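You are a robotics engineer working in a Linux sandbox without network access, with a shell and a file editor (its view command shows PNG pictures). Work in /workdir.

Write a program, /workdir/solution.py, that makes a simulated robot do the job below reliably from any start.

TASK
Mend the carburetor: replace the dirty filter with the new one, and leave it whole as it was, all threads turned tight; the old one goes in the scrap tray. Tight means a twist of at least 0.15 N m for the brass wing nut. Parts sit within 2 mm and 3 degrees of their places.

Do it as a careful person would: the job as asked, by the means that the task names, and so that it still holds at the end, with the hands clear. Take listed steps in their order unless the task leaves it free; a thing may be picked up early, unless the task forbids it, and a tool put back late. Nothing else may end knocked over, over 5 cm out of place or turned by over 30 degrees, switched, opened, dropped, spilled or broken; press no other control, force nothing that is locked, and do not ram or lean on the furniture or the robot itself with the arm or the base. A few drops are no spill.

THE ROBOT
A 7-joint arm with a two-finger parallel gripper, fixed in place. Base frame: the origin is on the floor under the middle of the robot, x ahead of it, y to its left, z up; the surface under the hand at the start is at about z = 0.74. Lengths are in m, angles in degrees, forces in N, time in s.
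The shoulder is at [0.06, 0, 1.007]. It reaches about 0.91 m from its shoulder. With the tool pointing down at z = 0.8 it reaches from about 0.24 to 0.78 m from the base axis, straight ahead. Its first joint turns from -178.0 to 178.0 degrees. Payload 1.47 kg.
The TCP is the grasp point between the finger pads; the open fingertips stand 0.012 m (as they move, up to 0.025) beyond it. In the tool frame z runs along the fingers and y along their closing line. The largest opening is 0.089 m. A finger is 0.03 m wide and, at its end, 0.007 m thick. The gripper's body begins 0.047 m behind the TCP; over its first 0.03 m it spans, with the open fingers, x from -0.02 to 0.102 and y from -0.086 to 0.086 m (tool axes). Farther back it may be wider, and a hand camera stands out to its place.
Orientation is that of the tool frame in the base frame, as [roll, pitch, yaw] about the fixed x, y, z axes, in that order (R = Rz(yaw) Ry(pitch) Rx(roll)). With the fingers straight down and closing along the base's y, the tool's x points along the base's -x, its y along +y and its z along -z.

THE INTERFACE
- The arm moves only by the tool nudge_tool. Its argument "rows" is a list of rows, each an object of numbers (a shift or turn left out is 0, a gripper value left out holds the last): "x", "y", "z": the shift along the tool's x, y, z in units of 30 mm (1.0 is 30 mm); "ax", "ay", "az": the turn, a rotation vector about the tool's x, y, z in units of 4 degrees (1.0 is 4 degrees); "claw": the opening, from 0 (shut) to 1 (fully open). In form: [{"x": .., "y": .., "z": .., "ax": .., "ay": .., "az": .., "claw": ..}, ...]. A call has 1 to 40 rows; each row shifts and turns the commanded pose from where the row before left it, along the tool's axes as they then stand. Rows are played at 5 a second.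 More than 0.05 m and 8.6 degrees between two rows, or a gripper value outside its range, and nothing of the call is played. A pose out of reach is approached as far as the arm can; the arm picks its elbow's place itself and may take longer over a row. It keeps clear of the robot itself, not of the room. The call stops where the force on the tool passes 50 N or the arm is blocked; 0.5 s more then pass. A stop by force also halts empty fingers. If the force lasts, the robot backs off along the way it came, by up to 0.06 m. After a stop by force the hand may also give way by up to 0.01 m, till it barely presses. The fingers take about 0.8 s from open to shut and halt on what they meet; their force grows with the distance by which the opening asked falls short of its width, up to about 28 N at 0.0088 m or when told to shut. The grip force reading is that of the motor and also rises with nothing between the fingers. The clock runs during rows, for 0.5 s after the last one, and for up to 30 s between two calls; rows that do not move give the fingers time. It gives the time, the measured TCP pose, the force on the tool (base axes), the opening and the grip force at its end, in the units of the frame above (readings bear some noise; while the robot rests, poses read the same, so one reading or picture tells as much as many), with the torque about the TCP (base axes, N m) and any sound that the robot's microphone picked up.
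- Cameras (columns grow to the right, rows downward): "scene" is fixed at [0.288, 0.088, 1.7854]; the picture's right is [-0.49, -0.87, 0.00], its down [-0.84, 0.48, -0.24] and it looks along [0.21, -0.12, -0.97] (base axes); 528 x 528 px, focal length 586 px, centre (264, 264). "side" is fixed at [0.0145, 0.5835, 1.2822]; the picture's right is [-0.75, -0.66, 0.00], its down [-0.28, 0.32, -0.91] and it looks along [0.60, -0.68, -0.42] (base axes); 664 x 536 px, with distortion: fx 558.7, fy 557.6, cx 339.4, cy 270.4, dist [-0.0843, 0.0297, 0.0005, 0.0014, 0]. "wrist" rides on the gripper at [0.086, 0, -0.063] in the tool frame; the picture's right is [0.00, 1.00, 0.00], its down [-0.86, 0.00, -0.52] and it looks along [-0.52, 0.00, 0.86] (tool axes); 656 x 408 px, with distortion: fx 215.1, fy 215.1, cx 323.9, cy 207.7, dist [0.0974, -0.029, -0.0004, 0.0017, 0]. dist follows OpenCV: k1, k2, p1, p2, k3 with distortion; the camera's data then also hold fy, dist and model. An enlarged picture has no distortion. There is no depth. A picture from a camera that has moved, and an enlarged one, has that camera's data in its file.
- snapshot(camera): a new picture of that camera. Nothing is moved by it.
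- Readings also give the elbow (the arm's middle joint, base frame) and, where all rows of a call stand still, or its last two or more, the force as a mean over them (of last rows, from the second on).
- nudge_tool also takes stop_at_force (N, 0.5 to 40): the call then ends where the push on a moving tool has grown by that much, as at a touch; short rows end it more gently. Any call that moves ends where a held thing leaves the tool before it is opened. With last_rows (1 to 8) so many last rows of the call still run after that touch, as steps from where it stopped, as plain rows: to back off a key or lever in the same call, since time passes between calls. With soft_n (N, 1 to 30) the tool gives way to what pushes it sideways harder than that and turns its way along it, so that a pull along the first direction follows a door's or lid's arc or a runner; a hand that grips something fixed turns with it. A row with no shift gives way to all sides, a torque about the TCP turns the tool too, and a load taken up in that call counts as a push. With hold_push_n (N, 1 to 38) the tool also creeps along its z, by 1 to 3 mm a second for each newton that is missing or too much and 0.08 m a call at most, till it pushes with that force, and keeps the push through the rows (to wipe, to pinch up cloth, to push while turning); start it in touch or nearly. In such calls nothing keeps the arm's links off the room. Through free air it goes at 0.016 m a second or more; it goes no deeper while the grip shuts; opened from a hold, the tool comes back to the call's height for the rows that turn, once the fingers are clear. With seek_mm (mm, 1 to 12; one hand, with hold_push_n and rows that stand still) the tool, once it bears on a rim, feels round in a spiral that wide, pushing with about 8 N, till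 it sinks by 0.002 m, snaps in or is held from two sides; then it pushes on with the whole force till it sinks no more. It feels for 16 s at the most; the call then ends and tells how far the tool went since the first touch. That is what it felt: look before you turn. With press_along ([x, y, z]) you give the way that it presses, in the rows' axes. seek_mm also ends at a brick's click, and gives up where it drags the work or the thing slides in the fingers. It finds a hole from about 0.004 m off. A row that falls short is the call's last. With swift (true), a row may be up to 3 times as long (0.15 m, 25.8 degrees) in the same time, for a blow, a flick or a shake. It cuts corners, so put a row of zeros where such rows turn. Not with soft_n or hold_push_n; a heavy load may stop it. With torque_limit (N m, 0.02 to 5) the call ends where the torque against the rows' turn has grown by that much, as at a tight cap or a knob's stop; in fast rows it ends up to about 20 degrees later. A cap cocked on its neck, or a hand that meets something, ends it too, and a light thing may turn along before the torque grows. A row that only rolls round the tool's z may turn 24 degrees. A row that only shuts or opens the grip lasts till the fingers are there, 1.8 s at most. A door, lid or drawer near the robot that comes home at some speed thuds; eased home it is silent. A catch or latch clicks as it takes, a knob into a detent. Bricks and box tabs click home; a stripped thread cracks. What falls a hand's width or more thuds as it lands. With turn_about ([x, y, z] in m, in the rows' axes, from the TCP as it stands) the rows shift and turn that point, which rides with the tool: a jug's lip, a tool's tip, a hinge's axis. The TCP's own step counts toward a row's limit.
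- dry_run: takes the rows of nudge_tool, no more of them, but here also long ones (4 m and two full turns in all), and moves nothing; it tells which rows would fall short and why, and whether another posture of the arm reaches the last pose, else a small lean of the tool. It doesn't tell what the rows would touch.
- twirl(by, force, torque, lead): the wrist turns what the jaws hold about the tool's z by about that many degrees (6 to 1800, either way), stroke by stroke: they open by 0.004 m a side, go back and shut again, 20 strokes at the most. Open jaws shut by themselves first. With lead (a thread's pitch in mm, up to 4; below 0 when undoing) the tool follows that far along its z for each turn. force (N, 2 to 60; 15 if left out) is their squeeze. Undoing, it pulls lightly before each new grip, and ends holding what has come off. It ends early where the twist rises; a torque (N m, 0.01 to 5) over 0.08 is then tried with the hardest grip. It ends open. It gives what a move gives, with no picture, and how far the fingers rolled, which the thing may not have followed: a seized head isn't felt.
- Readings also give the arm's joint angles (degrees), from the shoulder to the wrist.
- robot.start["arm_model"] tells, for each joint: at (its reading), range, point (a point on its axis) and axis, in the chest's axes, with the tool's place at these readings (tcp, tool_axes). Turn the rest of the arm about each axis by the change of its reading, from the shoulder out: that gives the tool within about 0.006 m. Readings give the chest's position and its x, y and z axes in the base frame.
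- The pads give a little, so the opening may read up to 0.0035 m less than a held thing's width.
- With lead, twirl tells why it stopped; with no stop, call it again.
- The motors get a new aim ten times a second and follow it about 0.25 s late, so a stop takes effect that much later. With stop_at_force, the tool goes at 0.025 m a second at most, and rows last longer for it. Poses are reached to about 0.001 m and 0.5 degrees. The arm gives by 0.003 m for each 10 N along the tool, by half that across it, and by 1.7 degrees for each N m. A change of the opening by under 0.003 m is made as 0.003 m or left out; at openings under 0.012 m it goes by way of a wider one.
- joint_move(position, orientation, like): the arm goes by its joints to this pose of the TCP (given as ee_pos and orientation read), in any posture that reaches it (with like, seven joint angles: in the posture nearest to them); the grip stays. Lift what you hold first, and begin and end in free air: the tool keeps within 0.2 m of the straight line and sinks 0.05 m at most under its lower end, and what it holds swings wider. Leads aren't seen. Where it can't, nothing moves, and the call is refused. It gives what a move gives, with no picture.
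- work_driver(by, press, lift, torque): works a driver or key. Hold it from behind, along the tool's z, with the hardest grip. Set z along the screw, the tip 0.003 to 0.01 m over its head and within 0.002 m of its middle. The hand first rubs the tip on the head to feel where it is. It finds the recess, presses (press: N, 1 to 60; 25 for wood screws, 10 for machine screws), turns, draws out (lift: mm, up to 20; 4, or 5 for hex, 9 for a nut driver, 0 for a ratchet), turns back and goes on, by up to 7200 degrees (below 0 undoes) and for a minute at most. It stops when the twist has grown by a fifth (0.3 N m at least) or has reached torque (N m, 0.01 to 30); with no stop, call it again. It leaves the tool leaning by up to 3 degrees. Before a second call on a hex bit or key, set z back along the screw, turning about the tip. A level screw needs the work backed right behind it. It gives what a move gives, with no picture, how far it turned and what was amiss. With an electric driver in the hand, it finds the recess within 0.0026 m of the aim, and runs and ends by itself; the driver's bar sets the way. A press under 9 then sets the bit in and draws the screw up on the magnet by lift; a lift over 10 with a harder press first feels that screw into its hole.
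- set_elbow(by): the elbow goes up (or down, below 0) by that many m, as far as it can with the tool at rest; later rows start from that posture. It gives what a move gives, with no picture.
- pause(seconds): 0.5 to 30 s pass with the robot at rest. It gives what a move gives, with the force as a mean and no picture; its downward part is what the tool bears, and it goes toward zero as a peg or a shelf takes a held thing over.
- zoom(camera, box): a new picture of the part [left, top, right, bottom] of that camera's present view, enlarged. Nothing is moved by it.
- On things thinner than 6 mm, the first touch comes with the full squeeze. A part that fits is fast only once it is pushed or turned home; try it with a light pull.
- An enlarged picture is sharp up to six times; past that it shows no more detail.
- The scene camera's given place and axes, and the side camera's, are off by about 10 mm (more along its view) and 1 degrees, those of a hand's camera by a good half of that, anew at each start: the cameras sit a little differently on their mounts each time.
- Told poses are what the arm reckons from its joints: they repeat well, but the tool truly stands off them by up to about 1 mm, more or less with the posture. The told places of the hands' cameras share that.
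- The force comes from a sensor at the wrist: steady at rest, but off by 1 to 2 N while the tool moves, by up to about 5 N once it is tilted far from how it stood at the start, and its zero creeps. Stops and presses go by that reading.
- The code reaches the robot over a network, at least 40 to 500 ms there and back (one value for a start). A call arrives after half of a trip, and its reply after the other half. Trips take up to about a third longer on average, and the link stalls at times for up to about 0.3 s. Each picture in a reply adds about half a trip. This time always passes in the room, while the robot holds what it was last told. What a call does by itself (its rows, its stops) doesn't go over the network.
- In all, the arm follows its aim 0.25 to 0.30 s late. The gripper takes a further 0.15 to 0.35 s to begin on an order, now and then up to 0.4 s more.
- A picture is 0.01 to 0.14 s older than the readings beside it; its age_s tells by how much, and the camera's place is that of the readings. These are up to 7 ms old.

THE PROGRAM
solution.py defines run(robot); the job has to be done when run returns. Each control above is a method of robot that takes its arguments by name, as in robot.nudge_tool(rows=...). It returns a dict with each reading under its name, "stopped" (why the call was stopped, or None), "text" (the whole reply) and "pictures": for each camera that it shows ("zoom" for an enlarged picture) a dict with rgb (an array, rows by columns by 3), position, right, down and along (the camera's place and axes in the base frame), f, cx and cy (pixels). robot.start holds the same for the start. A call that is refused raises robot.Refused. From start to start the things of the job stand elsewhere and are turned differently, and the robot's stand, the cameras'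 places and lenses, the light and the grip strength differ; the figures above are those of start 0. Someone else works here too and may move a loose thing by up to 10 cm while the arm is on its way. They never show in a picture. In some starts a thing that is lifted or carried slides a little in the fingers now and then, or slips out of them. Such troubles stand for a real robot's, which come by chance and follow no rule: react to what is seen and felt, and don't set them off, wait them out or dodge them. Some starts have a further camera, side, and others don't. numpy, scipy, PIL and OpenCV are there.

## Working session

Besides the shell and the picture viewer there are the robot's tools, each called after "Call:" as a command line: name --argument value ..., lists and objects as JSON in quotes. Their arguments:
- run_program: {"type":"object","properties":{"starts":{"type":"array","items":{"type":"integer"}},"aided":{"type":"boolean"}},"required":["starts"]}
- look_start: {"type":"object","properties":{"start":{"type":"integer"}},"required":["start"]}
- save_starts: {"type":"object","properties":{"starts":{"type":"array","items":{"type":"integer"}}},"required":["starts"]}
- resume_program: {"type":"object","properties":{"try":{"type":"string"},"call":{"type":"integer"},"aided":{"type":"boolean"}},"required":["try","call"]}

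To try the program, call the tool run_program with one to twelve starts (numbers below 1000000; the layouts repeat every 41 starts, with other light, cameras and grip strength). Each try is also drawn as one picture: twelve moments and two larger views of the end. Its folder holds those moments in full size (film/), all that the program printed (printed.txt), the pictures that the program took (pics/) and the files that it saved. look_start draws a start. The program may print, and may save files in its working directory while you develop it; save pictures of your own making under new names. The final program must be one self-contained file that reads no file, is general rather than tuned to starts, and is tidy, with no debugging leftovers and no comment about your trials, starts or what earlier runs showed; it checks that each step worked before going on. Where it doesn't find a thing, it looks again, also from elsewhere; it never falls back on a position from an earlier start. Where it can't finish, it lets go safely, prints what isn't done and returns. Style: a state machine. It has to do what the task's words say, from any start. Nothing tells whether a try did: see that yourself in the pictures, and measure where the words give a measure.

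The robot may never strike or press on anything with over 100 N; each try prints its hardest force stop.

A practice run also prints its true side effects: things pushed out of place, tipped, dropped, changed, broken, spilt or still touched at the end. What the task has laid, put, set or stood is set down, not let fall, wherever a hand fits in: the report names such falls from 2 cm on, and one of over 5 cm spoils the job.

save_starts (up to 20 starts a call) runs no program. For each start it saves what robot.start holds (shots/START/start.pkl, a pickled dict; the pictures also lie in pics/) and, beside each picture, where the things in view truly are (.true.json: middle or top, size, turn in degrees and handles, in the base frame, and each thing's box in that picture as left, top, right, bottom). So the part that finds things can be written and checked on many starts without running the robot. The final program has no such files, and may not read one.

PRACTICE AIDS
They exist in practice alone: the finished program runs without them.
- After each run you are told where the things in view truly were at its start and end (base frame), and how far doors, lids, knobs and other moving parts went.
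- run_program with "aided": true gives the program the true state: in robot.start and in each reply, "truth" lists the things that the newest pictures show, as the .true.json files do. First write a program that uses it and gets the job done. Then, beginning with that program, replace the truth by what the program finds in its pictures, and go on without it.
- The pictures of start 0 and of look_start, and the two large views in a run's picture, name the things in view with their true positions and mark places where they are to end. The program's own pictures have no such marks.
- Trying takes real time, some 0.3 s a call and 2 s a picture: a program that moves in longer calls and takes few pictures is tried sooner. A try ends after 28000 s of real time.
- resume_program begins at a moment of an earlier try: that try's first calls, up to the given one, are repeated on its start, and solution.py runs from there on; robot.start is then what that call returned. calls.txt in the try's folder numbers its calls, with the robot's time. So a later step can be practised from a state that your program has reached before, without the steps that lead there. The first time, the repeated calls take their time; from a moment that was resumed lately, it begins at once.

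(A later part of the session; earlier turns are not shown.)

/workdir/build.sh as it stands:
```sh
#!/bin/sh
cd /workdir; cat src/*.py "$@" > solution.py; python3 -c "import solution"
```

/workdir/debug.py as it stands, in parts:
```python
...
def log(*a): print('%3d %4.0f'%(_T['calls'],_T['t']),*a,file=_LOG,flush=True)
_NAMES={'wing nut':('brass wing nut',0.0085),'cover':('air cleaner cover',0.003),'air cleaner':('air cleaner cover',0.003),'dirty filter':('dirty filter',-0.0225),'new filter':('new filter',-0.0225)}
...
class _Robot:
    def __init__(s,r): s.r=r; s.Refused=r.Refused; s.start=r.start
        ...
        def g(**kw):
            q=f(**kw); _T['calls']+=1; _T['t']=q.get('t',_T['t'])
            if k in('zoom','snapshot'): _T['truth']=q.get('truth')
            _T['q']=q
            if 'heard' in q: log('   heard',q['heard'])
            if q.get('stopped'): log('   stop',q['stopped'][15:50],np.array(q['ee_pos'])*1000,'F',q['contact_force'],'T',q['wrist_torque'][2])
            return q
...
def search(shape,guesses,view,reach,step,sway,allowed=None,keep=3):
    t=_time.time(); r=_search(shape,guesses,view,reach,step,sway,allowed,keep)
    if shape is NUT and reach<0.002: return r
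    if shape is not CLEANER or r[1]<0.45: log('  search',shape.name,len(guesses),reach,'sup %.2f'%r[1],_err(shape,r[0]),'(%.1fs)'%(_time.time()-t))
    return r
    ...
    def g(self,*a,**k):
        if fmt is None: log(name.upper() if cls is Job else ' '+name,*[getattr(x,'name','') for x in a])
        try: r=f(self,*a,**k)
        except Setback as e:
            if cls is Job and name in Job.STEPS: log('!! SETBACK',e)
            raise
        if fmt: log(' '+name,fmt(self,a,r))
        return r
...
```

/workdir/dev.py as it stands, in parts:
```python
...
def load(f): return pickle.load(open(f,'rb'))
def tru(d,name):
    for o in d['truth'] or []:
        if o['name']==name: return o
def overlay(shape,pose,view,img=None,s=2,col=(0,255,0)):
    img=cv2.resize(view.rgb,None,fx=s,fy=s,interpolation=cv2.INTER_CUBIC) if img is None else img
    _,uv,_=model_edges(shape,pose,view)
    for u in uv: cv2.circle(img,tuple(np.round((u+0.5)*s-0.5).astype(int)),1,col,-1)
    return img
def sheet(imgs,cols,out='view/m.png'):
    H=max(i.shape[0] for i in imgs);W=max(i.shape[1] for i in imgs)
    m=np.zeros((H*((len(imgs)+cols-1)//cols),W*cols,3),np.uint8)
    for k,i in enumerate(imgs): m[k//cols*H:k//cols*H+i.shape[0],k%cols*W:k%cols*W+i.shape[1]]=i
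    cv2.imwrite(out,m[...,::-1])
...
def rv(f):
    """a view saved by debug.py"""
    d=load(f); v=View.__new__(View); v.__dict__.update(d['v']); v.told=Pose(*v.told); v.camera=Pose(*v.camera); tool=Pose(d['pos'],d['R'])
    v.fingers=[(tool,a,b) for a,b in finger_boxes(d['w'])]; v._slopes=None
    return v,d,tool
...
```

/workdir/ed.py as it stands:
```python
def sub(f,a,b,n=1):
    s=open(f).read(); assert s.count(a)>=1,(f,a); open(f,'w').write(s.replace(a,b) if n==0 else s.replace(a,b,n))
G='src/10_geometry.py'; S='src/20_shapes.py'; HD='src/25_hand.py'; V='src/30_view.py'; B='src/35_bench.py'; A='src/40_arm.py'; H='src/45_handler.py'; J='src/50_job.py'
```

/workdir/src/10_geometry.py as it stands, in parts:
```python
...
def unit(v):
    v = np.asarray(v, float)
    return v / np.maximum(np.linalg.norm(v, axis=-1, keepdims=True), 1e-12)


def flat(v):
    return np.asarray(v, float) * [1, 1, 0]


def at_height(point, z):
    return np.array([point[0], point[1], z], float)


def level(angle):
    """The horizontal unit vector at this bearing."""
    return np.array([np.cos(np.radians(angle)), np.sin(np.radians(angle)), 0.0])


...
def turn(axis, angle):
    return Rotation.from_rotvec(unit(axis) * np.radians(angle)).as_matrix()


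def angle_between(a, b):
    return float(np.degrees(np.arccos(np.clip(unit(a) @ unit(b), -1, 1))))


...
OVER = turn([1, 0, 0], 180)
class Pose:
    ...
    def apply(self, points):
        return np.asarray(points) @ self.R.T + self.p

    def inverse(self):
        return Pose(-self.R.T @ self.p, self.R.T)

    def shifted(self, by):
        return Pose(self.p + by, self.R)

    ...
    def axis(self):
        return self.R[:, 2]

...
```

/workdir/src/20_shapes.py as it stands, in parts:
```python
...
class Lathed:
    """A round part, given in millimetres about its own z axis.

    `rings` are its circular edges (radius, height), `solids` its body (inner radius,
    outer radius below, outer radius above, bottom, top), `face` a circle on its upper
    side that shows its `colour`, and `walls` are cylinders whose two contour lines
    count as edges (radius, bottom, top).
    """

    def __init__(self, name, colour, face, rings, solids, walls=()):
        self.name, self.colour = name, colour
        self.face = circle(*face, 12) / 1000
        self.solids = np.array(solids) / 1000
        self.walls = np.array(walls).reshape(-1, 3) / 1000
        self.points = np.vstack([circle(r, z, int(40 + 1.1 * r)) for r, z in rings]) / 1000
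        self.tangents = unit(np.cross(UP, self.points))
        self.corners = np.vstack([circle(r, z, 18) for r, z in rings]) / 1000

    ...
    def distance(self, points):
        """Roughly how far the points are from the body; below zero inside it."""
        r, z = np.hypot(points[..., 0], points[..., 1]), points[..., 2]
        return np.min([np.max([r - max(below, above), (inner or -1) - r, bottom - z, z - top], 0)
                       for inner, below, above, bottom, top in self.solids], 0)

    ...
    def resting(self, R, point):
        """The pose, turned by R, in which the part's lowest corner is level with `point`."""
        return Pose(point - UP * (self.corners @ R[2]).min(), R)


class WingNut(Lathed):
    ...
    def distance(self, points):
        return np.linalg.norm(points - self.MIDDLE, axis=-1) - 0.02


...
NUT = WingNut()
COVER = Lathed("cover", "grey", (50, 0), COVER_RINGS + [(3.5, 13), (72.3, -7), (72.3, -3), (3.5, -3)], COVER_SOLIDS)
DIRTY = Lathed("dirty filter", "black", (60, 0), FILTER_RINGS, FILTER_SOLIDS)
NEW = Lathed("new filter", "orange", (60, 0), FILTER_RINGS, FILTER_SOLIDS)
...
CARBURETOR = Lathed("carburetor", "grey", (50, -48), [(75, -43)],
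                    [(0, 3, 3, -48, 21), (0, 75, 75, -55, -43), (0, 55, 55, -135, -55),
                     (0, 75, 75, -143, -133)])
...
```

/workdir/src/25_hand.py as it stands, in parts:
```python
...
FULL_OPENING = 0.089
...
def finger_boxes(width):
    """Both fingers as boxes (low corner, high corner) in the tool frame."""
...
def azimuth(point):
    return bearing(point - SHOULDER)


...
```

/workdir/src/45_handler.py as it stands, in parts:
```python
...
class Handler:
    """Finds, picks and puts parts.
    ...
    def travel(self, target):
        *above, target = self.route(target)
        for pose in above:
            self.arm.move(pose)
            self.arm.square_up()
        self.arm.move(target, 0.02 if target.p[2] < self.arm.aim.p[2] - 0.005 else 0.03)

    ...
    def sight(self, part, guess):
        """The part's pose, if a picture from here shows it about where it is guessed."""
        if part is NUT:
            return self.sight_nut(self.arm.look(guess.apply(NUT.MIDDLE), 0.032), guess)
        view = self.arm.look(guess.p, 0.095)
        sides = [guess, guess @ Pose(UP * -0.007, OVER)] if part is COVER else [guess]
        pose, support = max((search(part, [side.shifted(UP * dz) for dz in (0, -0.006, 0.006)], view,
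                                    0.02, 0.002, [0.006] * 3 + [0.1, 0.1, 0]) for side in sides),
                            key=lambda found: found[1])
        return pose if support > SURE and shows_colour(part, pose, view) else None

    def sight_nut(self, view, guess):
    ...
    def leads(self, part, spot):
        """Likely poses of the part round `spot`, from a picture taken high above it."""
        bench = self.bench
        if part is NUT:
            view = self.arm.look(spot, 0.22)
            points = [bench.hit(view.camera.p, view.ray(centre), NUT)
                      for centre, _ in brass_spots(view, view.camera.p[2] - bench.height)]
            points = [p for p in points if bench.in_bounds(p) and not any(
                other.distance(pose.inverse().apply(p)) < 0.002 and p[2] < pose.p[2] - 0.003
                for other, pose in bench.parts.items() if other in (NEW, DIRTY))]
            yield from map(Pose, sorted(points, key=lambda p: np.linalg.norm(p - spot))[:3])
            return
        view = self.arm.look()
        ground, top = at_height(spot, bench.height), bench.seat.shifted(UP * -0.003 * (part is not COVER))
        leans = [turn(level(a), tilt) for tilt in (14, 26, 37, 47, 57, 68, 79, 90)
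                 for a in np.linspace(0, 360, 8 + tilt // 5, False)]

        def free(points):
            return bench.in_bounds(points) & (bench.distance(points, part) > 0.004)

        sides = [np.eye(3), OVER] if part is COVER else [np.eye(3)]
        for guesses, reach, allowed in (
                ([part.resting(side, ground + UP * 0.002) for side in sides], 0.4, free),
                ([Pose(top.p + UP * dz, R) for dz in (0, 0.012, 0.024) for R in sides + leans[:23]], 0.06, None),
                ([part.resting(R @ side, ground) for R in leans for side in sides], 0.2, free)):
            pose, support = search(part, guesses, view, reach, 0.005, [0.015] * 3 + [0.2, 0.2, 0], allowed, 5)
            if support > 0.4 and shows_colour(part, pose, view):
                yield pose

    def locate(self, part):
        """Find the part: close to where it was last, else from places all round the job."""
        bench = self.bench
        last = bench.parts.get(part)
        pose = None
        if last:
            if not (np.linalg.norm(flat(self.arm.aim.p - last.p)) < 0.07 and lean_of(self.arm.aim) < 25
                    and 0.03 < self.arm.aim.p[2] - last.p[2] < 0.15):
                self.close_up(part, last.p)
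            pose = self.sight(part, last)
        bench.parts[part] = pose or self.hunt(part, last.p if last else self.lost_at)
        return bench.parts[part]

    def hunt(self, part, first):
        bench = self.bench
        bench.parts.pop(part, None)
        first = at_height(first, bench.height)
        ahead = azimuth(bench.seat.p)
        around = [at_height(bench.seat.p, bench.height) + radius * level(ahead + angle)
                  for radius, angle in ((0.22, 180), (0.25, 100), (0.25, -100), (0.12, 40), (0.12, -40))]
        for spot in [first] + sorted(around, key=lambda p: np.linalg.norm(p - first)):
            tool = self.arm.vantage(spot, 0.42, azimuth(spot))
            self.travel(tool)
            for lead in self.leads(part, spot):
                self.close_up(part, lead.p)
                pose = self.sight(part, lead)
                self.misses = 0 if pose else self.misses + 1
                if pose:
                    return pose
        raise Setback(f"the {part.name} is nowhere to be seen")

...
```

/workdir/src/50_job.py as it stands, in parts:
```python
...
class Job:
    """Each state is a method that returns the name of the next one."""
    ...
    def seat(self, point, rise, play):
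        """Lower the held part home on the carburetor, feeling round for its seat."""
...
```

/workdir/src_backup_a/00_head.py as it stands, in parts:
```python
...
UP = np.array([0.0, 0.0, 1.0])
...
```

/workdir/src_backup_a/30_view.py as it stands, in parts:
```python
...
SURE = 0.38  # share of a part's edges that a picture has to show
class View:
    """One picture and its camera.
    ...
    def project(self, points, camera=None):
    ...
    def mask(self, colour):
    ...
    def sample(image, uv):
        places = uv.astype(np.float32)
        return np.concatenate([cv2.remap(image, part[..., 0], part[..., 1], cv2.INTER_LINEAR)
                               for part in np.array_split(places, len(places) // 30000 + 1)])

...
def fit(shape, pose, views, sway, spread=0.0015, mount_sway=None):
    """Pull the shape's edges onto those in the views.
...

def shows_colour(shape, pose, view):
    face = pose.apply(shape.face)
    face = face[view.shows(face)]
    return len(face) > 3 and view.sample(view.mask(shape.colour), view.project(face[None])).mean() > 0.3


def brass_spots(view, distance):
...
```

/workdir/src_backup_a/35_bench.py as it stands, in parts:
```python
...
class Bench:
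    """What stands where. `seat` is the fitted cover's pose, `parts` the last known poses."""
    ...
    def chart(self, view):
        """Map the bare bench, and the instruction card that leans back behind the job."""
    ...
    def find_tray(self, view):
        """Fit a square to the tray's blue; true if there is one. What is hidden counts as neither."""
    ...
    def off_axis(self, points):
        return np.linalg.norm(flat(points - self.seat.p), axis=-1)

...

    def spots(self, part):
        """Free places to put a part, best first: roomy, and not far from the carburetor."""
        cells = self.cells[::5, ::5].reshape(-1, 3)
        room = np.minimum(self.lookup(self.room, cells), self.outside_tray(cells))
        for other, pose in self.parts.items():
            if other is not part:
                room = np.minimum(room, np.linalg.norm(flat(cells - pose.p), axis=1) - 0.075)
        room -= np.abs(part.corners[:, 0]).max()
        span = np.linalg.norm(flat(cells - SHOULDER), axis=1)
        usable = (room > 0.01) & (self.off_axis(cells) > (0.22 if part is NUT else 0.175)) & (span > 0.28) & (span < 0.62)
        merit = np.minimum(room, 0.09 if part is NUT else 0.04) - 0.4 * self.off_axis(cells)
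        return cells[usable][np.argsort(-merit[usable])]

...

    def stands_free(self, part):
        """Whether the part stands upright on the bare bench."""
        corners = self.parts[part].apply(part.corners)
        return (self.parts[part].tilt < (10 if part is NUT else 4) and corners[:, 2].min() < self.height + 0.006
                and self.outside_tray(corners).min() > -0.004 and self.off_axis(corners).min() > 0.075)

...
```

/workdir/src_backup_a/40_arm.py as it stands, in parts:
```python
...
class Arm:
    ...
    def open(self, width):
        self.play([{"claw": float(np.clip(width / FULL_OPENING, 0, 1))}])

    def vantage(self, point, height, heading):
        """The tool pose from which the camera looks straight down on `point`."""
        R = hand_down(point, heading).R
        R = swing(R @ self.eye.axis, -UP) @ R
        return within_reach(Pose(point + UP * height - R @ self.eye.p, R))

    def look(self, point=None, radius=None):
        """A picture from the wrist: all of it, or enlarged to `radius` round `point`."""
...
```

Call:
run_program --starts '[52,54,55,57,59,60]' --aided true

```text
start 52: the program ran to its end; ended at 1116 s after 711 calls; force stops 0; side effects: none; picture: runs/033_start52/film.png
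truly, at the start (base frame, m): new filter middle [0.698, 0.258, 0.762], turned 66.0 degrees; air cleaner cover middle [0.69, 0.02, 0.886], turned -90.0 degrees; brass wing nut middle [0.69, 0.02, 0.905], turned -90.0 degrees; dirty filter middle [0.69, 0.02, 0.858], turned -90.0 degrees; scrap tray top [0.69, -0.24, 0.744], turned -90.0 degrees
truly, at the end (base frame, m): new filter middle [0.691, 0.02, 0.858], turned 52.0 degrees; air cleaner cover middle [0.691, 0.02, 0.886], turned 123.0 degrees; brass wing nut middle [0.69, 0.02, 0.905], turned -85.0 degrees; dirty filter middle [0.69, -0.237, 0.766], turned -135.0 degrees; scrap tray top [0.69, -0.24, 0.744], turned -90.0 degrees
forced drop ('cover', 1) 6 mm
While putting the cover back: dropped
While starting the wing nut on its stud: the fingers missed the wing nut
Done: the new filter is in and the wing nut is tight (0.26 N m).

start 54: the program ran to its end; ended at 1146 s after 702 calls; force stops 0; side effects: none; picture: runs/033_start54/film.png
truly, at the start (base frame, m): new filter middle [0.524, 0.317, 0.762], turned -135.0 degrees; air cleaner cover middle [0.59, 0.12, 0.886], turned -90.0 degrees; brass wing nut middle [0.59, 0.12, 0.905], turned -90.0 degrees; dirty filter middle [0.59, 0.12, 0.858], turned -90.0 degrees; scrap tray top [0.59, -0.14, 0.744], turned -90.0 degrees
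truly, at the end (base frame, m): new filter middle [0.589, 0.121, 0.858], turned -158.0 degrees; air cleaner cover middle [0.59, 0.121, 0.886], turned -89.0 degrees; brass wing nut middle [0.59, 0.12, 0.905], turned 111.0 degrees; dirty filter middle [0.595, -0.139, 0.766], turned -149.0 degrees; scrap tray top [0.59, -0.14, 0.744], turned -90.0 degrees; scrap tray middle [0.59, -0.14, 0.755], turned -90.0 degrees
forced drop ('new filter', 1) 165 mm
While fitting the new filter: dropped
forced drop ('wing nut', 1) 19 mm
While starting the wing nut on its stud: dropped
Done: the new filter is in and the wing nut is tight (0.26 N m).

start 55: the program ran to its end; ended at 1149 s after 680 calls; force stops 0; side effects: none; picture: runs/033_start55/film.png
truly, at the start (base frame, m): new filter middle [0.674, 0.23, 0.762], turned -89.0 degrees; air cleaner cover middle [0.69, 0.02, 0.886], turned -90.0 degrees; brass wing nut middle [0.69, 0.02, 0.905], turned -90.0 degrees; dirty filter middle [0.69, 0.02, 0.858], turned -90.0 degrees; scrap tray top [0.69, -0.24, 0.744], turned -90.0 degrees
truly, at the end (base frame, m): new filter middle [0.691, 0.021, 0.858], turned -105.0 degrees; air cleaner cover middle [0.691, 0.02, 0.886], turned -86.0 degrees; brass wing nut middle [0.69, 0.02, 0.905], turned 99.0 degrees; dirty filter middle [0.69, -0.237, 0.766], turned -134.0 degrees; scrap tray top [0.69, -0.24, 0.744], turned -90.0 degrees; scrap tray middle [0.69, -0.24, 0.755], turned -90.0 degrees
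forced drop ('wing nut', 0) 79 mm
While putting the wing nut aside: dropped
While putting the wing nut aside: the fingers missed the wing nut
forced drop ('cover', 1) 143 mm
While putting the cover back: dropped
Done: the new filter is in and the wing nut is tight (0.27 N m).

start 57: the program ran to its end; ended at 1224 s after 679 calls; force stops 0; side effects: none; picture: runs/033_start57/film.png
truly, at the start (base frame, m): new filter middle [0.573, 0.356, 0.762], turned -164.0 degrees; air cleaner cover middle [0.69, 0.17, 0.886], turned -90.0 degrees; brass wing nut middle [0.69, 0.17, 0.905], turned -90.0 degrees; dirty filter middle [0.69, 0.17, 0.858], turned -90.0 degrees; scrap tray top [0.69, -0.09, 0.744], turned -90.0 degrees
truly, at the end (base frame, m): 
forced drop ('wing nut', 0) 157 mm
While putting the wing nut aside: dropped
forced drop ('dirty filter', 0) 57 mm
While putting the dirty filter in the scrap tray: dropped
forced drop ('new filter', 1) 74 mm
While fitting the new filter: dropped
Done: the new filter is in and the wing nut is tight (0.29 N m).

start 59: the program ran to its end; ended at 1241 s after 743 calls; force stops 0; side effects: none; picture: runs/033_start59/film.png
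truly, at the start (base frame, m): new filter middle [0.524, 0.297, 0.762], turned -27.0 degrees; air cleaner cover middle [0.59, 0.12, 0.886], turned -90.0 degrees; brass wing nut middle [0.59, 0.12, 0.905], turned -90.0 degrees; dirty filter middle [0.59, 0.12, 0.858], turned -90.0 degrees; scrap tray top [0.59, -0.14, 0.744], turned -90.0 degrees
truly, at the end (base frame, m): new filter middle [0.591, 0.121, 0.858], turned -56.0 degrees; air cleaner cover middle [0.59, 0.12, 0.886], turned -39.0 degrees; brass wing nut middle [0.59, 0.12, 0.905], turned -78.0 degrees; dirty filter middle [0.591, -0.139, 0.766], turned -147.0 degrees; scrap tray top [0.59, -0.141, 0.744], turned -90.0 degrees; scrap tray middle [0.59, -0.141, 0.755], turned -90.0 degrees
forced drop ('cover', 0) 81 mm
While taking the cover off: dropped
forced drop ('cover', 1) 66 mm
While putting the cover back: dropped
forced drop ('wing nut', 1) 183 mm
While starting the wing nut on its stud: dropped
Done: the new filter is in and the wing nut is tight (0.26 N m).

start 60: the program ran to its end; ended at 488 s after 323 calls; force stops 0; side effects: none; picture: runs/033_start60/film.png
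truly, at the start (base frame, m): new filter middle [0.686, 0.207, 0.762], turned -91.0 degrees; air cleaner cover middle [0.64, -0.03, 0.886], turned -90.0 degrees; brass wing nut middle [0.64, -0.03, 0.905], turned -90.0 degrees; dirty filter middle [0.64, -0.03, 0.858], turned -90.0 degrees; scrap tray top [0.64, -0.29, 0.744], turned -90.0 degrees; scrap tray middle [0.64, -0.29, 0.755], turned -90.0 degrees
truly, at the end (base frame, m): new filter middle [0.686, 0.207, 0.762], turned -91.0 degrees; air cleaner cover middle [0.58, 0.056, 0.812], turned -116.0 degrees; brass wing nut middle [0.519, -0.042, 0.749], turned -159.0 degrees; dirty filter middle [0.641, -0.031, 0.858], turned -90.0 degrees; scrap tray top [0.64, -0.29, 0.744], turned -90.0 degrees
forced drop ('wing nut', 0) 122 mm
While putting the wing nut aside: dropped
forced drop ('cover', 0) 13 mm
While taking the cover off: dropped
While taking the cover off: there is no room for the hand
While taking the cover off: there is no room for the hand
While taking the cover off: there is no room for the hand
While taking the cover off: there is no room for the hand
While taking the cover off: there is no room for the hand
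While taking the cover off: there is no room for the hand
While taking the cover off: there is no room for the hand
While taking the cover off: there is no room for the hand
While taking the cover off: there is no room for the hand
Stopped: there is no room for the hand. Not done: taking the cover off; putting the dirty filter in the scrap tray; fitting the new filter; putting the cover back; starting the wing nut on its stud; tightening the wing nut; the final check
```

```bash
cd /workdir; cat > fl.sh <<'E'
#!/bin/sh
# fl.sh run pattern lines
grep -A${3:-20} "$2" runs/$1/log.txt | grep -v "recover\|jump\|SETBACK dropped\|^--" | sed 's/  */ /g; s/the force on the tool changed b./F/' | cut -c1-140
E
chmod +x fl.sh; ./fl.sh 033_start52 FORCED 28; echo; ./fl.sh 033_start60 "FORCED DROP ('cover" 16; python3 - <<'E'
from dev import *
import re
ims=[]
for s in (57,60):
    fs=sorted(glob.glob(f'runs/033_start{s}/film/*'))
    ims.append(cv2.imread(fs[-1])[...,::-1])
fs=sorted(glob.glob('runs/033_start60/v*.pkl'))
ims+=[rv(f)[0].rgb for f in fs[-2:]]
sheet(ims,2)
E
```

```text
339 529 FORCED DROP ('cover', 1) 6 mm
346 539 FIT_COVER
346 539 hunt cover 
349 542 search cover 2 0.4 sup 0.69 [483.7 143.5 762.7] tilt 177.1 yaw -0 | err [ 5.8 -3.3 9.7] ttilt 180 (0.4s)
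353 548 search cover 3 0.02 sup 0.54 [478.1 146.6 753.5] tilt 179.2 yaw 0 | err [ 0.1 -0.4 0.5] ttilt 180 (0.2s)
353 548 search cover 3 0.02 sup 0.30 [480.6 147.3 765.3] tilt 0.3 yaw -0 | err [ 2.6 0.3 18.3] ttilt 180 (0.1s)
353 548 pick cover
361 559 search cover 3 0.02 sup 0.54 [477.9 146.8 752.7] tilt 179.8 yaw 0 | err [-0.1 -0.2 -0.3] ttilt 180 (0.1s)
361 559 search cover 3 0.02 sup 0.23 [477.3 146.7 759.3] tilt 0.9 yaw 0 | err [-0.7 -0.3 12.3] ttilt 180 (0.1s)
362 559 hover_over tool [436.7 217.9 771.2] head 30 lean 55 open 24 cost 5.8 rough True
373 574 measure_grip [ 0. -3.5 83.6] lean 90.0 w 7.1
374 578 park
383 601 stop 36: F[509.6 142.5 778.5] F [1.1, 0.9, 1.0] T 0.08
383 601 lower [530.2 219.3 740.1] head 345 slack 20 -> -19.6 mm F [1.1 0.9 1. ]
392 615 search cover 3 0.02 sup 0.26 [537. 230.1 755.4] tilt 15.9 yaw 14 | err [5.4 0.9 8.2] ttilt 0 (0.2s)
392 615 search cover 3 0.02 sup 0.21 [533.5 233.2 738.4] tilt 163.5 yaw 14 | err [ 1.1 2.4 -14.5] ttilt 0 (0.1s)
392 615 hunt cover 
396 619 search cover 2 0.4 sup 0.72 [532.5 229.3 742.9] tilt 178.5 yaw -0 | err [ 0.5 -0.7 -10.1] ttilt 0 (0.3s)
400 624 search cover 3 0.02 sup 0.33 [532.7 229. 739.4] tilt 178.2 yaw 0 | err [ 0.7 -0.9 -13.6] ttilt 0 (0.1s)
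400 624 search cover 3 0.02 sup 0.68 [532.5 228.4 747.2] tilt 0.1 yaw -0 | err [ 0.5 -1.6 0.2] ttilt 0 (0.1s)
400 624 pick cover
404 628 search cover 3 0.02 sup 0.66 [532.6 228.8 746.9] tilt 0.1 yaw -0 | err [ 0.6 -1.2 -0.1] ttilt 0 (0.2s)
404 628 search cover 3 0.02 sup 0.35 [532.9 229.2 741. ] tilt 179.6 yaw -0 | err [ 0.9 -0.8 -12. ] ttilt 0 (0.1s)
404 628 hover_over tool [532.6 228.8 773. ] head 30 lean 0 open 62 cost -0.7 rough False
416 645 search cover 12 0.012 sup 0.61 [532.4 228.4 747.2] tilt 0.2 yaw -0 | err [ 0.4 -0.6 0.2] ttilt 0 (0.3s)
416 645 measure_grip [-1.1 0.8 26.6] lean 0.0 w 41.1
428 660 search cover 12 0.012 sup 0.64 [690.9 18.7 923.4] tilt 0.3 yaw -30 | err [-0.1 -1.3 0.4] ttilt 0 (0.3s)

221 339 FORCED DROP ('cover', 0) 13 mm
228 348 PARK_COVER
228 348 hunt cover 
231 351 search cover 2 0.4 sup 0.23 [705.1 -81.1 750.4] tilt 16.6 yaw 1 | err [ 126. -137.4 -58.7] ttilt 69 (0.2s)
231 351 search cover 75 0.06 sup 0.30 [654.4 -21.2 912.7] tilt 27.4 yaw 4 | err [ 75.7 -77.7 103.3] ttilt 69 (1.0s)
231 351 search cover 288 0.2 sup 0.36 [775.2 -23.9 794. ] tilt 109.3 yaw -30 | err [192.5 -80.7 -19. ] ttilt 69 (6.2s)
234 361 search cover 2 0.4 sup 0.34 [544.8 -81.8 750.4] tilt 3.3 yaw -0 | err [ -35. -137.8 -58.7] ttilt 69 (0.2s)
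234 361 search cover 75 0.06 sup 0.45 [650.8 -34.3 891.8] tilt 32.8 yaw 1 | err [ 72.3 -90.8 82.3] ttilt 69 (1.0s)
237 365 search cover 3 0.02 sup 0.21 [656.5 -27.9 884.9] tilt 35.4 yaw 1 | err [ 78.1 -84.5 75.4] ttilt 69 (0.1s)
237 365 search cover 3 0.02 sup 0.22 [654.2 -25.7 875.6] tilt 144.1 yaw -3 | err [ 72.5 -81.4 61.1] ttilt 69 (0.1s)
237 365 search cover 288 0.2 sup 0.47 [542. -1.3 807.8] tilt 103.0 yaw 30 | err [-36.3 -59.6 -4.8] ttilt 69 (5.4s)
241 376 search cover 3 0.02 sup 0.09 [539.8 18.7 815.1] tilt 105.0 yaw 29 | err [-38.4 -39.6 2.3] ttilt 69 (0.1s)
241 376 search cover 3 0.02 sup 0.13 [556.3 24.2 802.4] tilt 77.4 yaw 29 | err [-25.5 -29.5 -8.9] ttilt 69 (0.1s)
245 380 search cover 2 0.4 sup 0.40 [596.7 2.2 769.9] tilt 161.5 yaw 2 | err [ 17.4 -54.4 -45. ] ttilt 69 (0.3s)
248 384 search cover 3 0.02 sup 0.11 [616.8 18.1 764. ] tilt 160.0 yaw 1 | err [ 37.6 -38.5 -50.8] ttilt 69 (0.1s)
```

View /workdir/view/m.png

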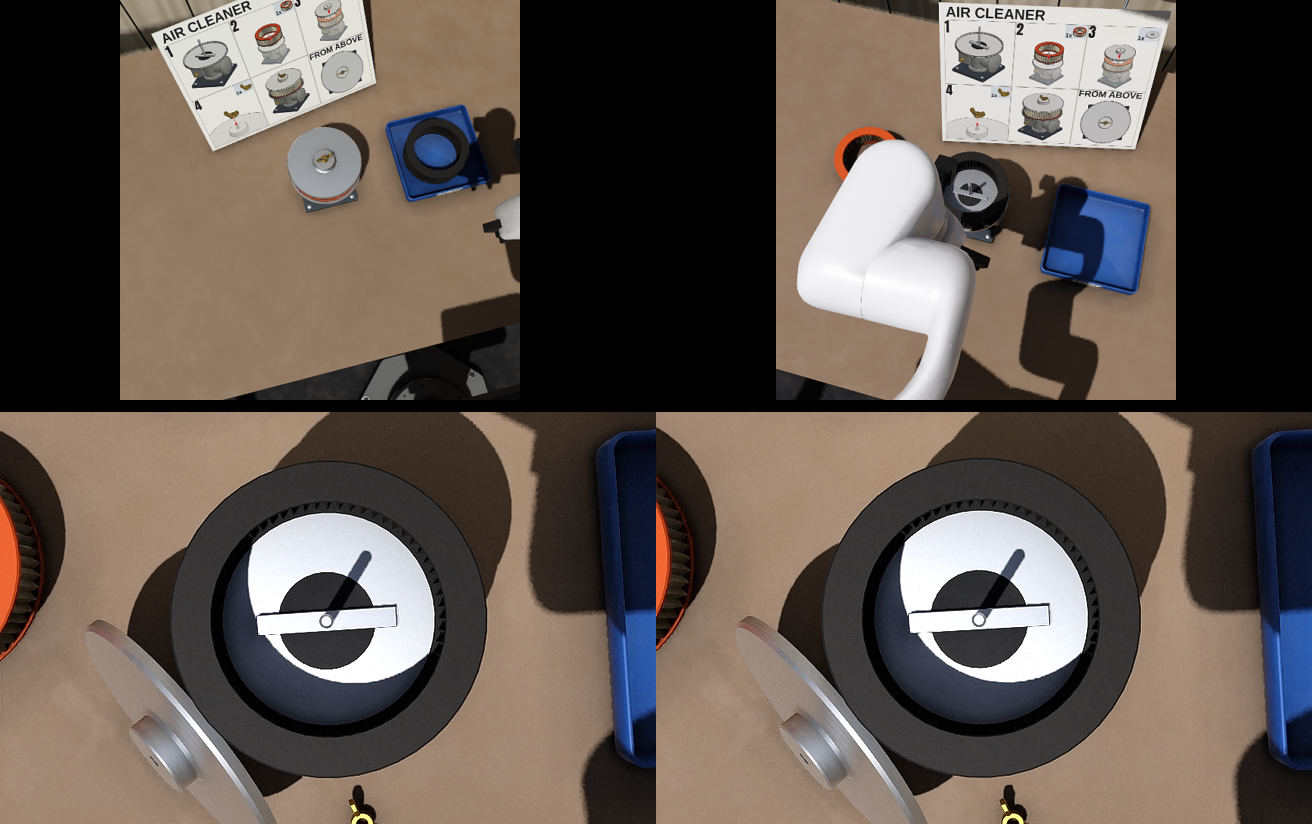

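```bash
cd /workdir; grep -B4 -m2 "no room" runs/033_start60/log.txt | sed 's/  */ /g' | cut -c1-140; cat > t16.py <<'E'
from dev import *
import re
r='runs/033_start60'
cs=[int(m[1]) for l in open(r+'/log.txt') if (m:=re.match(r'\s*(\d+)\s+\d+\s+search cover 2 0.4',l))]
print(cs); ims=[]
for c in cs[:6]:
    v,d,tool=rv(f'{r}/v{c:03d}.pkl'); o=tru(d,'air cleaner cover')
    if not o: continue
    cen=np.array(o['centre']); n=unit(flat(cen-[.64,-.03,0])); R=turn(np.cross(UP,n),69)
    P=Pose(cen-R@UP*0.003,R); P,s=fit(COVER,P,[v],[0.004]*3+[0.1,0.1,0],0.004)
    face=P.apply(COVER.face); print(c,'%.2f'%s,P.p,'%.0f'%P.tilt,'view angle %.0f'%angle_between(P.axis,v.camera.p-P.p),'colour',v.sample(v.mask('grey'),v.project(face[None])).mean().round(2))
    u=v.project(P.p).astype(int); im=cv2.resize(v.rgb,None,fx=2,fy=2,interpolation=cv2.INTER_CUBIC); im=np.pad(im,((200,200),(200,200),(0,0)))
    ims.append(im[2*u[1]+30:2*u[1]+370,2*u[0]:2*u[0]+400])
sheet(ims,3)
E
python3 t16.py
```

```text
258 408 search cover 75 0.06 sup 0.46 [639.3 -30.8 862.1] tilt 162.8 yaw -0 | err [ 60.2 -86.7 47.2] ttilt 69 (1.5s)
262 416 search cover 3 0.02 sup 0.45 [639.3 -31.6 859.2] tilt 171.8 yaw -1 | err [ 59.7 -87.4 44.2] ttilt 69 (0.2s)
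262 416 search cover 3 0.02 sup 0.34 [638.6 -30.6 858.7] tilt 7.8 yaw -0 | err [ 58.2 -86.7 49.7] ttilt 69 (0.2s)
262 416 pick cover
262 416 !! SETBACK there is no room for the hand
--
266 421 PARK_COVER
269 424 search cover 3 0.02 sup 0.47 [639.5 -31.5 859. ] tilt 172.5 yaw -1 | err [ 59.8 -87.2 44. ] ttilt 69 (0.1s)
269 424 search cover 3 0.02 sup 0.39 [640.6 -30.6 855.5] tilt 1.9 yaw -0 | err [ 60.6 -86.5 46.5] ttilt 69 (0.1s)
269 424 pick cover
269 424 !! SETBACK there is no room for the hand
[231, 234, 245, 254]
231 0.38 [0.58 0.05 0.81] 69 view angle 83 colour 0.51
234 0.41 [0.58 0.05 0.81] 69 view angle 84 colour 0.65
245 0.35 [0.58 0.06 0.81] 68 view angle 99 colour 0.76
254 0.35 [0.58 0.05 0.81] 69 view angle 66 colour 0.08
```

View /workdir/view/m.png

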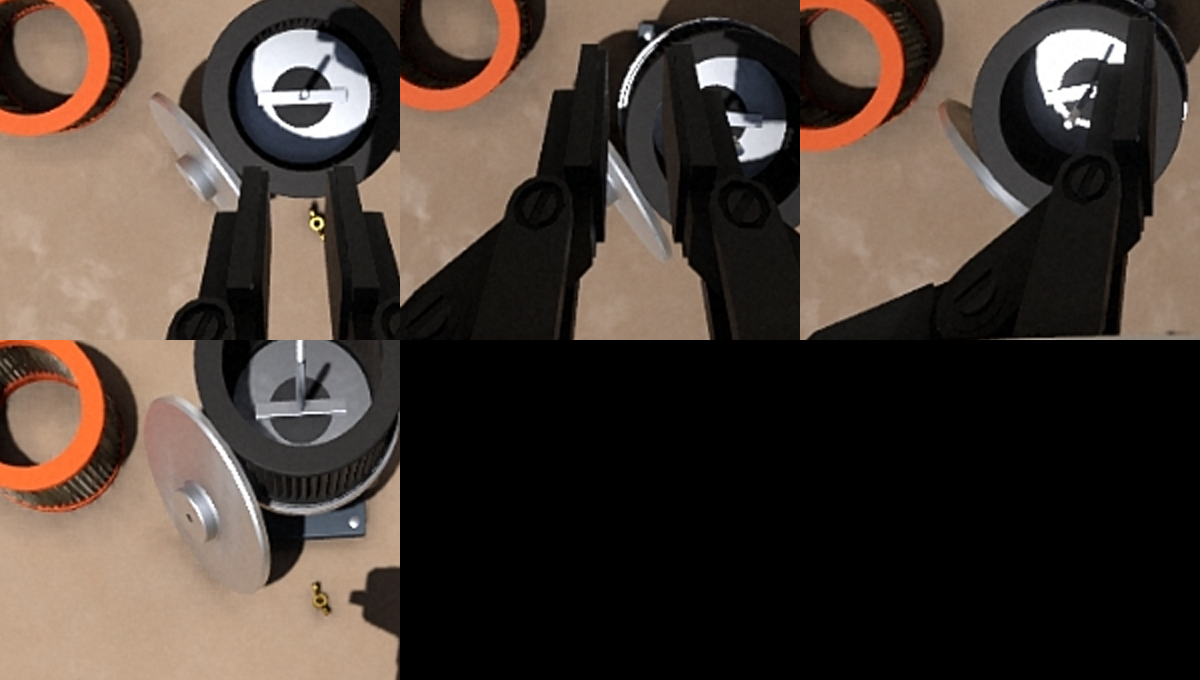

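```bash
cd /workdir; python3 - <<'E'
from ed import *
sub(B,'''    def spots(self, part):''','''    def propped(self, part):
        """Poses in which the part stands on the bench and leans against the carburetor."""
        poses, ground = [], at_height(self.seat.p, self.height)
        for R in [turn([0, 1, 0], tilt) @ side for tilt in range(34, 91, 7) for side in part.sides]:
            pose = part.resting(R, ground)
            middle = pose.apply(np.linspace(part.corners, part.corners * [-1, -1, 1], 15).reshape(-1, 3))
            away = next(d for d in np.arange(0.06, 0.3, 0.003) if self.distance(middle + [d, 0, 0], part).min() > -0.002
                        or d > 0.17)
            pose = Pose(ground).inverse() @ pose.shifted([away, 0, 0])
            poses += [Pose(ground, turn(UP, angle)) @ pose for angle in range(0, 360, 10)]
        return poses

    def spots(self, part):''')
sub(B,'''            away = next(d for d in np.arange(0.06, 0.3, 0.003) if self.distance(middle + [d, 0, 0], part).min() > -0.002
                        or d > 0.17)
''','''            away = next(d for d in np.arange(0.06, 0.3, 0.003)
                        if CARBURETOR.distance(middle + [d, 0, 0] - self.seat.p).min() > 0)
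''')
sub(B,'''    def stands_free(self, part):''','''    def inside_carburetor(self, pose):
        return self.off_axis(pose.p) < 0.06 and pose.p[2] < self.seat.p[2] - 0.014

    def stands_free(self, part):''')
sub(S,'''    def __init__(self, name, colour, face, rings, solids, walls=()):
        self.name, self.colour = name, colour
''','''    def __init__(self, name, colour, face, rings, solids, walls=(), sides=(np.eye(3),)):
        self.name, self.colour, self.sides = name, colour, list(sides)
''')
sub(S,'''    count as edges (radius, bottom, top).
''','''    count as edges (radius, bottom, top). `sides` are the different ways to lie flat.
''')
sub(S,'''(3.5, -3)], COVER_SOLIDS)''','''(3.5, -3)],
               COVER_SOLIDS, sides=[np.eye(3), OVER])''')
sub(V,'''def shows_colour(shape, pose, view):
    face = pose.apply(shape.face)
''','''def shows_colour(shape, pose, view):
    """The shiny cover, standing steeply, takes the colour of what it mirrors."""
    if shape is COVER and 35 < pose.tilt < 145:
        return True
    face = pose.apply(shape.face)
''')
sub(H,'''        sides = [guess, guess @ Pose(UP * -0.007, OVER)] if part is COVER else [guess]
        pose, support = max((search(part, [side.shifted(UP * dz) for dz in (0, -0.006, 0.006)], view,
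                                    0.02, 0.002, [0.006] * 3 + [0.1, 0.1, 0]) for side in sides),
                            key=lambda found: found[1])
        return pose if support > SURE and shows_colour(part, pose, view) else None
''','''        fits = [search(part, [(guess @ Pose(R=side)).shifted(UP * dz) for dz in (0, -0.006, 0.006)],
                       view, 0.02, 0.002, [0.006] * 3 + [0.1, 0.1, 0]) for side in part.sides]
        pose, support = max(fits, key=lambda found: found[1])
        return pose if support > SURE and self.credible(part, pose, view) else None

    def credible(self, part, pose, view):
        return shows_colour(part, pose, view) and not self.bench.inside_carburetor(pose)
''')
s=open(H).read()
i=s.index('        sides = [np.eye(3), OVER] if part'); j=s.index('    def locate')
s=s[:i]+'''        groups = [([part.resting(side, ground + UP * 0.002) for side in part.sides], 0.4, free, 0.4),
                  ([Pose(top.p + UP * dz, R) for dz in (0, 0.012, 0.024) for R in part.sides + leans[:23]],
                   0.06, None, 0.4),
                  (bench.propped(part), 0.01, None, 0.3),
                  ([part.resting(R @ side, ground) for R in leans for side in part.sides], 0.2, free, 0.4)]
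        for guesses, reach, allowed, least in groups:
            pose, support = search(part, guesses, view, reach, 0.005, [0.015] * 3 + [0.2, 0.2, 0], allowed, 5)
            if support > least and self.credible(part, pose, view):
                yield pose

'''+s[j:]
open(H,'w').write(s)
sub(H,'''            tool = self.arm.vantage(spot, 0.42, azimuth(spot))
            self.travel(tool)
''','''            self.travel(self.arm.vantage(spot, 0.42, azimuth(spot)))
            self.arm.open(FULL_OPENING)
''')
E
cat > t17.py <<'E'
from dev import *
r='runs/033_start60'
b=Bench(Pose([.64,-.03,.883])); 
t=time.time(); G=b.propped(COVER); print(len(G),time.time()-t,[(round(g.tilt),round(b.off_axis(g.p)*1000)) for g in G[::36]])
for c in (231,234,245,254):
    v,d,tool=rv(f'{r}/v{c:03d}.pkl'); o=tru(d,'air cleaner cover'); t=time.time()
    P,s=search(COVER,G,v,0.01,0.005,[0.015]*3+[0.2,0.2,0],None,5)
    print(c,'%.2f'%s,(P.apply(UP*.003)-o['centre'])*1000,'%.0f'%P.tilt,time.time()-t)
E
python3 t17.py
```

```text
648 0.0367586612701416 [(34, 138), (146, 135), (41, 138), (139, 132), (48, 117), (132, 114), (55, 108), (125, 102), (62, 99), (118, 93), (69, 96), (111, 87), (76, 87), (104, 93), (83, 87), (97, 93), (90, 84), (90, 90)]
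231 0.24 [124.46 -31.47   3.6 ] 78 1.4131357669830322
234 0.42 [  6.76 -20.63   4.85] 80 1.369507074356079
245 0.49 [-19.65 -14.92  -7.74] 120 1.3661725521087646
254 0.41 [  56.78 -164.53   -8.96] 88 1.404757022857666
```

```bash
cd /workdir; cat > hookres.py <<'E'

import re as _re, json as _json, glob as _glob
def _restore(robot):
    c=_json.load(open('/workdir/resume.json')); r='/workdir/runs/'+c['run']; L=open(r+'/log.txt').read()
    j=Job(_Robot(robot)); arm=j.arm
    n=int(_re.search(r'(\d+) +\d+ +find_tray',L)[1]); d=pickle.load(open(r+'/v%03d.pkl'%n,'rb'))
    v=View.__new__(View); v.__dict__.update(d['v']); v.told=Pose(*v.told); v.camera=Pose(*v.camera); v._slopes=None
    v.fingers=[(Pose(d['pos'],d['R']),a,b) for a,b in finger_boxes(d['w'])]
    arm.mount,arm.tint=v.told.inverse()@v.camera,v.tint
    seat=np.array(_re.search(r'seat \[(.*?)\]',L)[1].split(),float)/1000
    j.bench=b=Bench(Pose(seat)); j.hands=Handler(arm,b); b.chart(v); b.find_tray(v)
    n=max(int(f[-7:-4]) for f in _glob.glob(r+'/v*.pkl') if int(f[-7:-4])<=c['call'])
    b.parts={}
    for m in sorted(int(f[-7:-4]) for f in _glob.glob(r+'/v*.pkl') if int(f[-7:-4])<=c['call']):
        for o in pickle.load(open(r+'/v%03d.pkl'%m,'rb'))['truth'] or []:
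            for part in (NUT,COVER,DIRTY,NEW):
                if o['name']==_NAMES[part.name][0]: b.parts[part]=Pose(np.array(o['centre'])-UP*_NAMES[part.name][1],turn(UP,o['yaw']+90))
    for part in (NUT,COVER,DIRTY,NEW):
        if part.name==c.get('lost'): b.parts.pop(part,None)
    if c['state'] not in ('unscrew','park_nut','park_cover','scrap_dirty'): j.set_down.add(DIRTY); j.visits['fit_filter']=1
    return j,c
def run(robot):
    j,c=_restore(robot)
    try:
        if 'code' in c: exec(c['code'],globals(),dict(j=j,arm=j.arm,b=j.bench,h=j.hands))
        if c['state']:
            j.find_carburetor=lambda: c['state']
            if 'until' in c: setattr(j,c['until'],lambda: None)
            j.run()
    except Exception: log(traceback.format_exc()); print(traceback.format_exc()[-600:])
    log('seat',j.bench.seat.p*1000)
E
python3 - <<'E'
import json
code='''
ahead=azimuth(b.seat.p); g=at_height(b.seat.p,b.height)
for radius,angle in ((0.22,180),(0.25,100),(0.25,-100),(0.12,40),(0.12,-40)):
    spot=g+radius*level(ahead+angle)
    h.travel(arm.vantage(spot,0.42,azimuth(spot))); arm.open(FULL_OPENING)
    arm.look(g+UP*0.06,0.17)
'''
json.dump(dict(run='033_start60',call=228,state=None,lost='cover',code=code),open('/workdir/resume.json','w'))
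E
./build.sh debug.py hookres.py
```

```text
(no output)
```

Call:
resume_program --try "runs/033_start60" --call 228 --aided true

```text
start 60: the program ran to its end; ended at 376 s after 22 calls; force stops 0; side effects: none; picture: runs/034_start60/film.png
truly, at the start (base frame, m): new filter middle [0.686, 0.207, 0.762], turned -91.0 degrees; air cleaner cover middle [0.64, -0.03, 0.886], turned -90.0 degrees; brass wing nut middle [0.64, -0.03, 0.905], turned -90.0 degrees; dirty filter middle [0.64, -0.03, 0.858], turned -90.0 degrees; scrap tray top [0.64, -0.29, 0.744], turned -90.0 degrees; scrap tray middle [0.64, -0.29, 0.755], turned -90.0 degrees
truly, at the end (base frame, m): new filter middle [0.686, 0.207, 0.762], turned -91.0 degrees; air cleaner cover middle [0.58, 0.056, 0.812], turned -116.0 degrees; brass wing nut middle [0.519, -0.042, 0.749], turned -159.0 degrees; dirty filter middle [0.641, -0.031, 0.858], turned -90.0 degrees; scrap tray top [0.64, -0.29, 0.744], turned -90.0 degrees; leaflet middle [0.915, -0.114, 0.873], turned -78.0 degrees; scrap tray middle [0.64, -0.29, 0.755], turned -90.0 degrees
```

```bash
cd /workdir; cat > t17.py <<'E'
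from dev import *
b=Bench(Pose([.64,-.03,.883])); G=b.propped(COVER); ims=[]
for f in sorted(glob.glob('runs/034_start60/v*.pkl')):
    v,d,tool=rv(f); cen=np.array([.58,.056,.812]); t=time.time()
    P,s=search(COVER,G,v,0.008,0.004,[0.015]*3+[0.2,0.2,0],None,8)
    n=unit(flat(cen-[.64,-.03,0])); R=turn(np.cross(UP,n),69); T,st=fit(COVER,Pose(cen-R@UP*0.003,R),[v],[0.004]*3+[0.1,0.1,0],0.004)
    print(f[-8:],'%.2f'%s,(P.apply(UP*.003)-cen)*1000,'%.0f'%P.tilt,'%.1fs'%(time.time()-t),'true %.2f'%st,'view angle %.0f'%angle_between(T.axis,v.camera.p-T.p))
    ims.append(cv2.resize(overlay(COVER,P,v,s=1),(520,324)))
sheet(ims,3)
E
python3 t17.py
```

```text
v006.pkl 0.26 [  45.18 -161.16  -13.4 ] 86 1.6s true 0.51 view angle 66
v010.pkl 0.22 [-24.25 -81.25   5.2 ] 81 1.6s true 0.58 view angle 52
v014.pkl 0.32 [176.89 -80.89 -24.85] 123 1.6s true 0.23 view angle 104
v018.pkl 0.28 [  28.9  -212.55  -16.13] 131 1.6s true 0.51 view angle 84
v022.pkl 0.28 [-20.84 -51.88  14.5 ] 61 1.6s true 0.36 view angle 99
```

View /workdir/view/m.png

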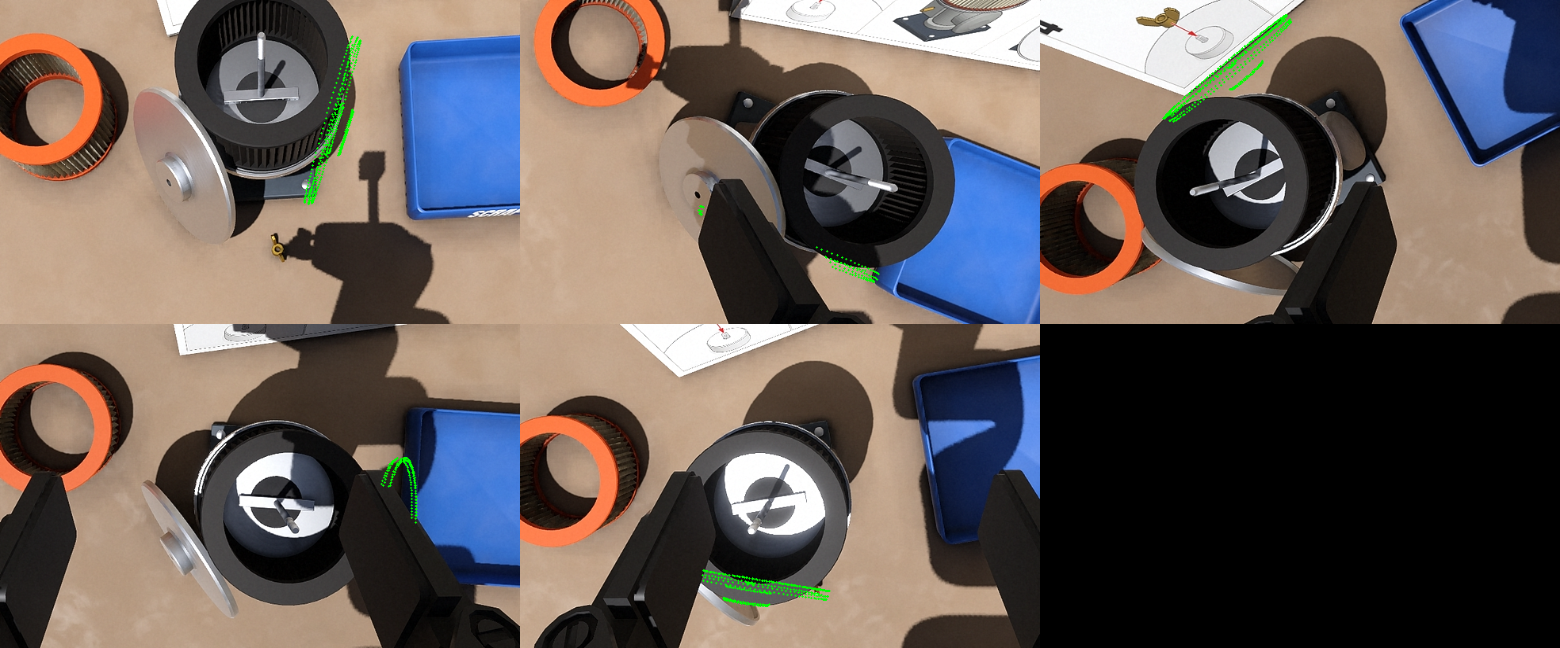

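```bash
cd /workdir; cat > t17.py <<'E'
from dev import *
b=Bench(Pose([.64,-.03,.883])); G=b.propped(COVER); ims=[]
for f in sorted(glob.glob('runs/034_start60/v*.pkl')):
    v,d,tool=rv(f); cen=np.array([.58,.056,.812]); 
    G2=[g for g in G if abs(g.axis@unit(v.camera.p-g.p))>0.3 and flat(g.p-b.seat.p)@(v.camera.p-g.p)>0]
    for keep in (5,20):
        t=time.time()
        P,s=search(COVER,G2,v,0.008,0.004,[0.015]*3+[0.2,0.2,0],None,keep)
        if P: print(f[-8:],len(G2),keep,'%.2f'%s,(P.apply(UP*.003)-cen)*1000,'%.0f'%P.tilt,'%.1fs'%(time.time()-t))
E
python3 t17.py
```

```text
v006.pkl 186 5 0.51 [-1.3  -0.22  1.25] 69 0.6s
v006.pkl 186 20 0.51 [-1.3  -0.22  1.25] 69 1.2s
v010.pkl 209 5 0.45 [ 0.39  3.34 10.49] 68 0.6s
v010.pkl 209 20 0.50 [0.38 0.75 2.83] 69 1.2s
v014.pkl 203 5 0.17 [ 133.2  -142.44  -11.89] 127 0.6s
v014.pkl 203 20 0.21 [ 143.71 -142.04  -21.31] 120 1.1s
v018.pkl 59 5 0.18 [118.2  -27.77   1.7 ] 102 0.3s
v018.pkl 59 20 0.18 [118.2  -27.77   1.7 ] 102 0.8s
v022.pkl 54 5 0.16 [ 154.3  -127.38  -10.06] 122 0.3s
v022.pkl 54 20 0.17 [ 156.97 -111.58   -1.58] 117 0.8s
```

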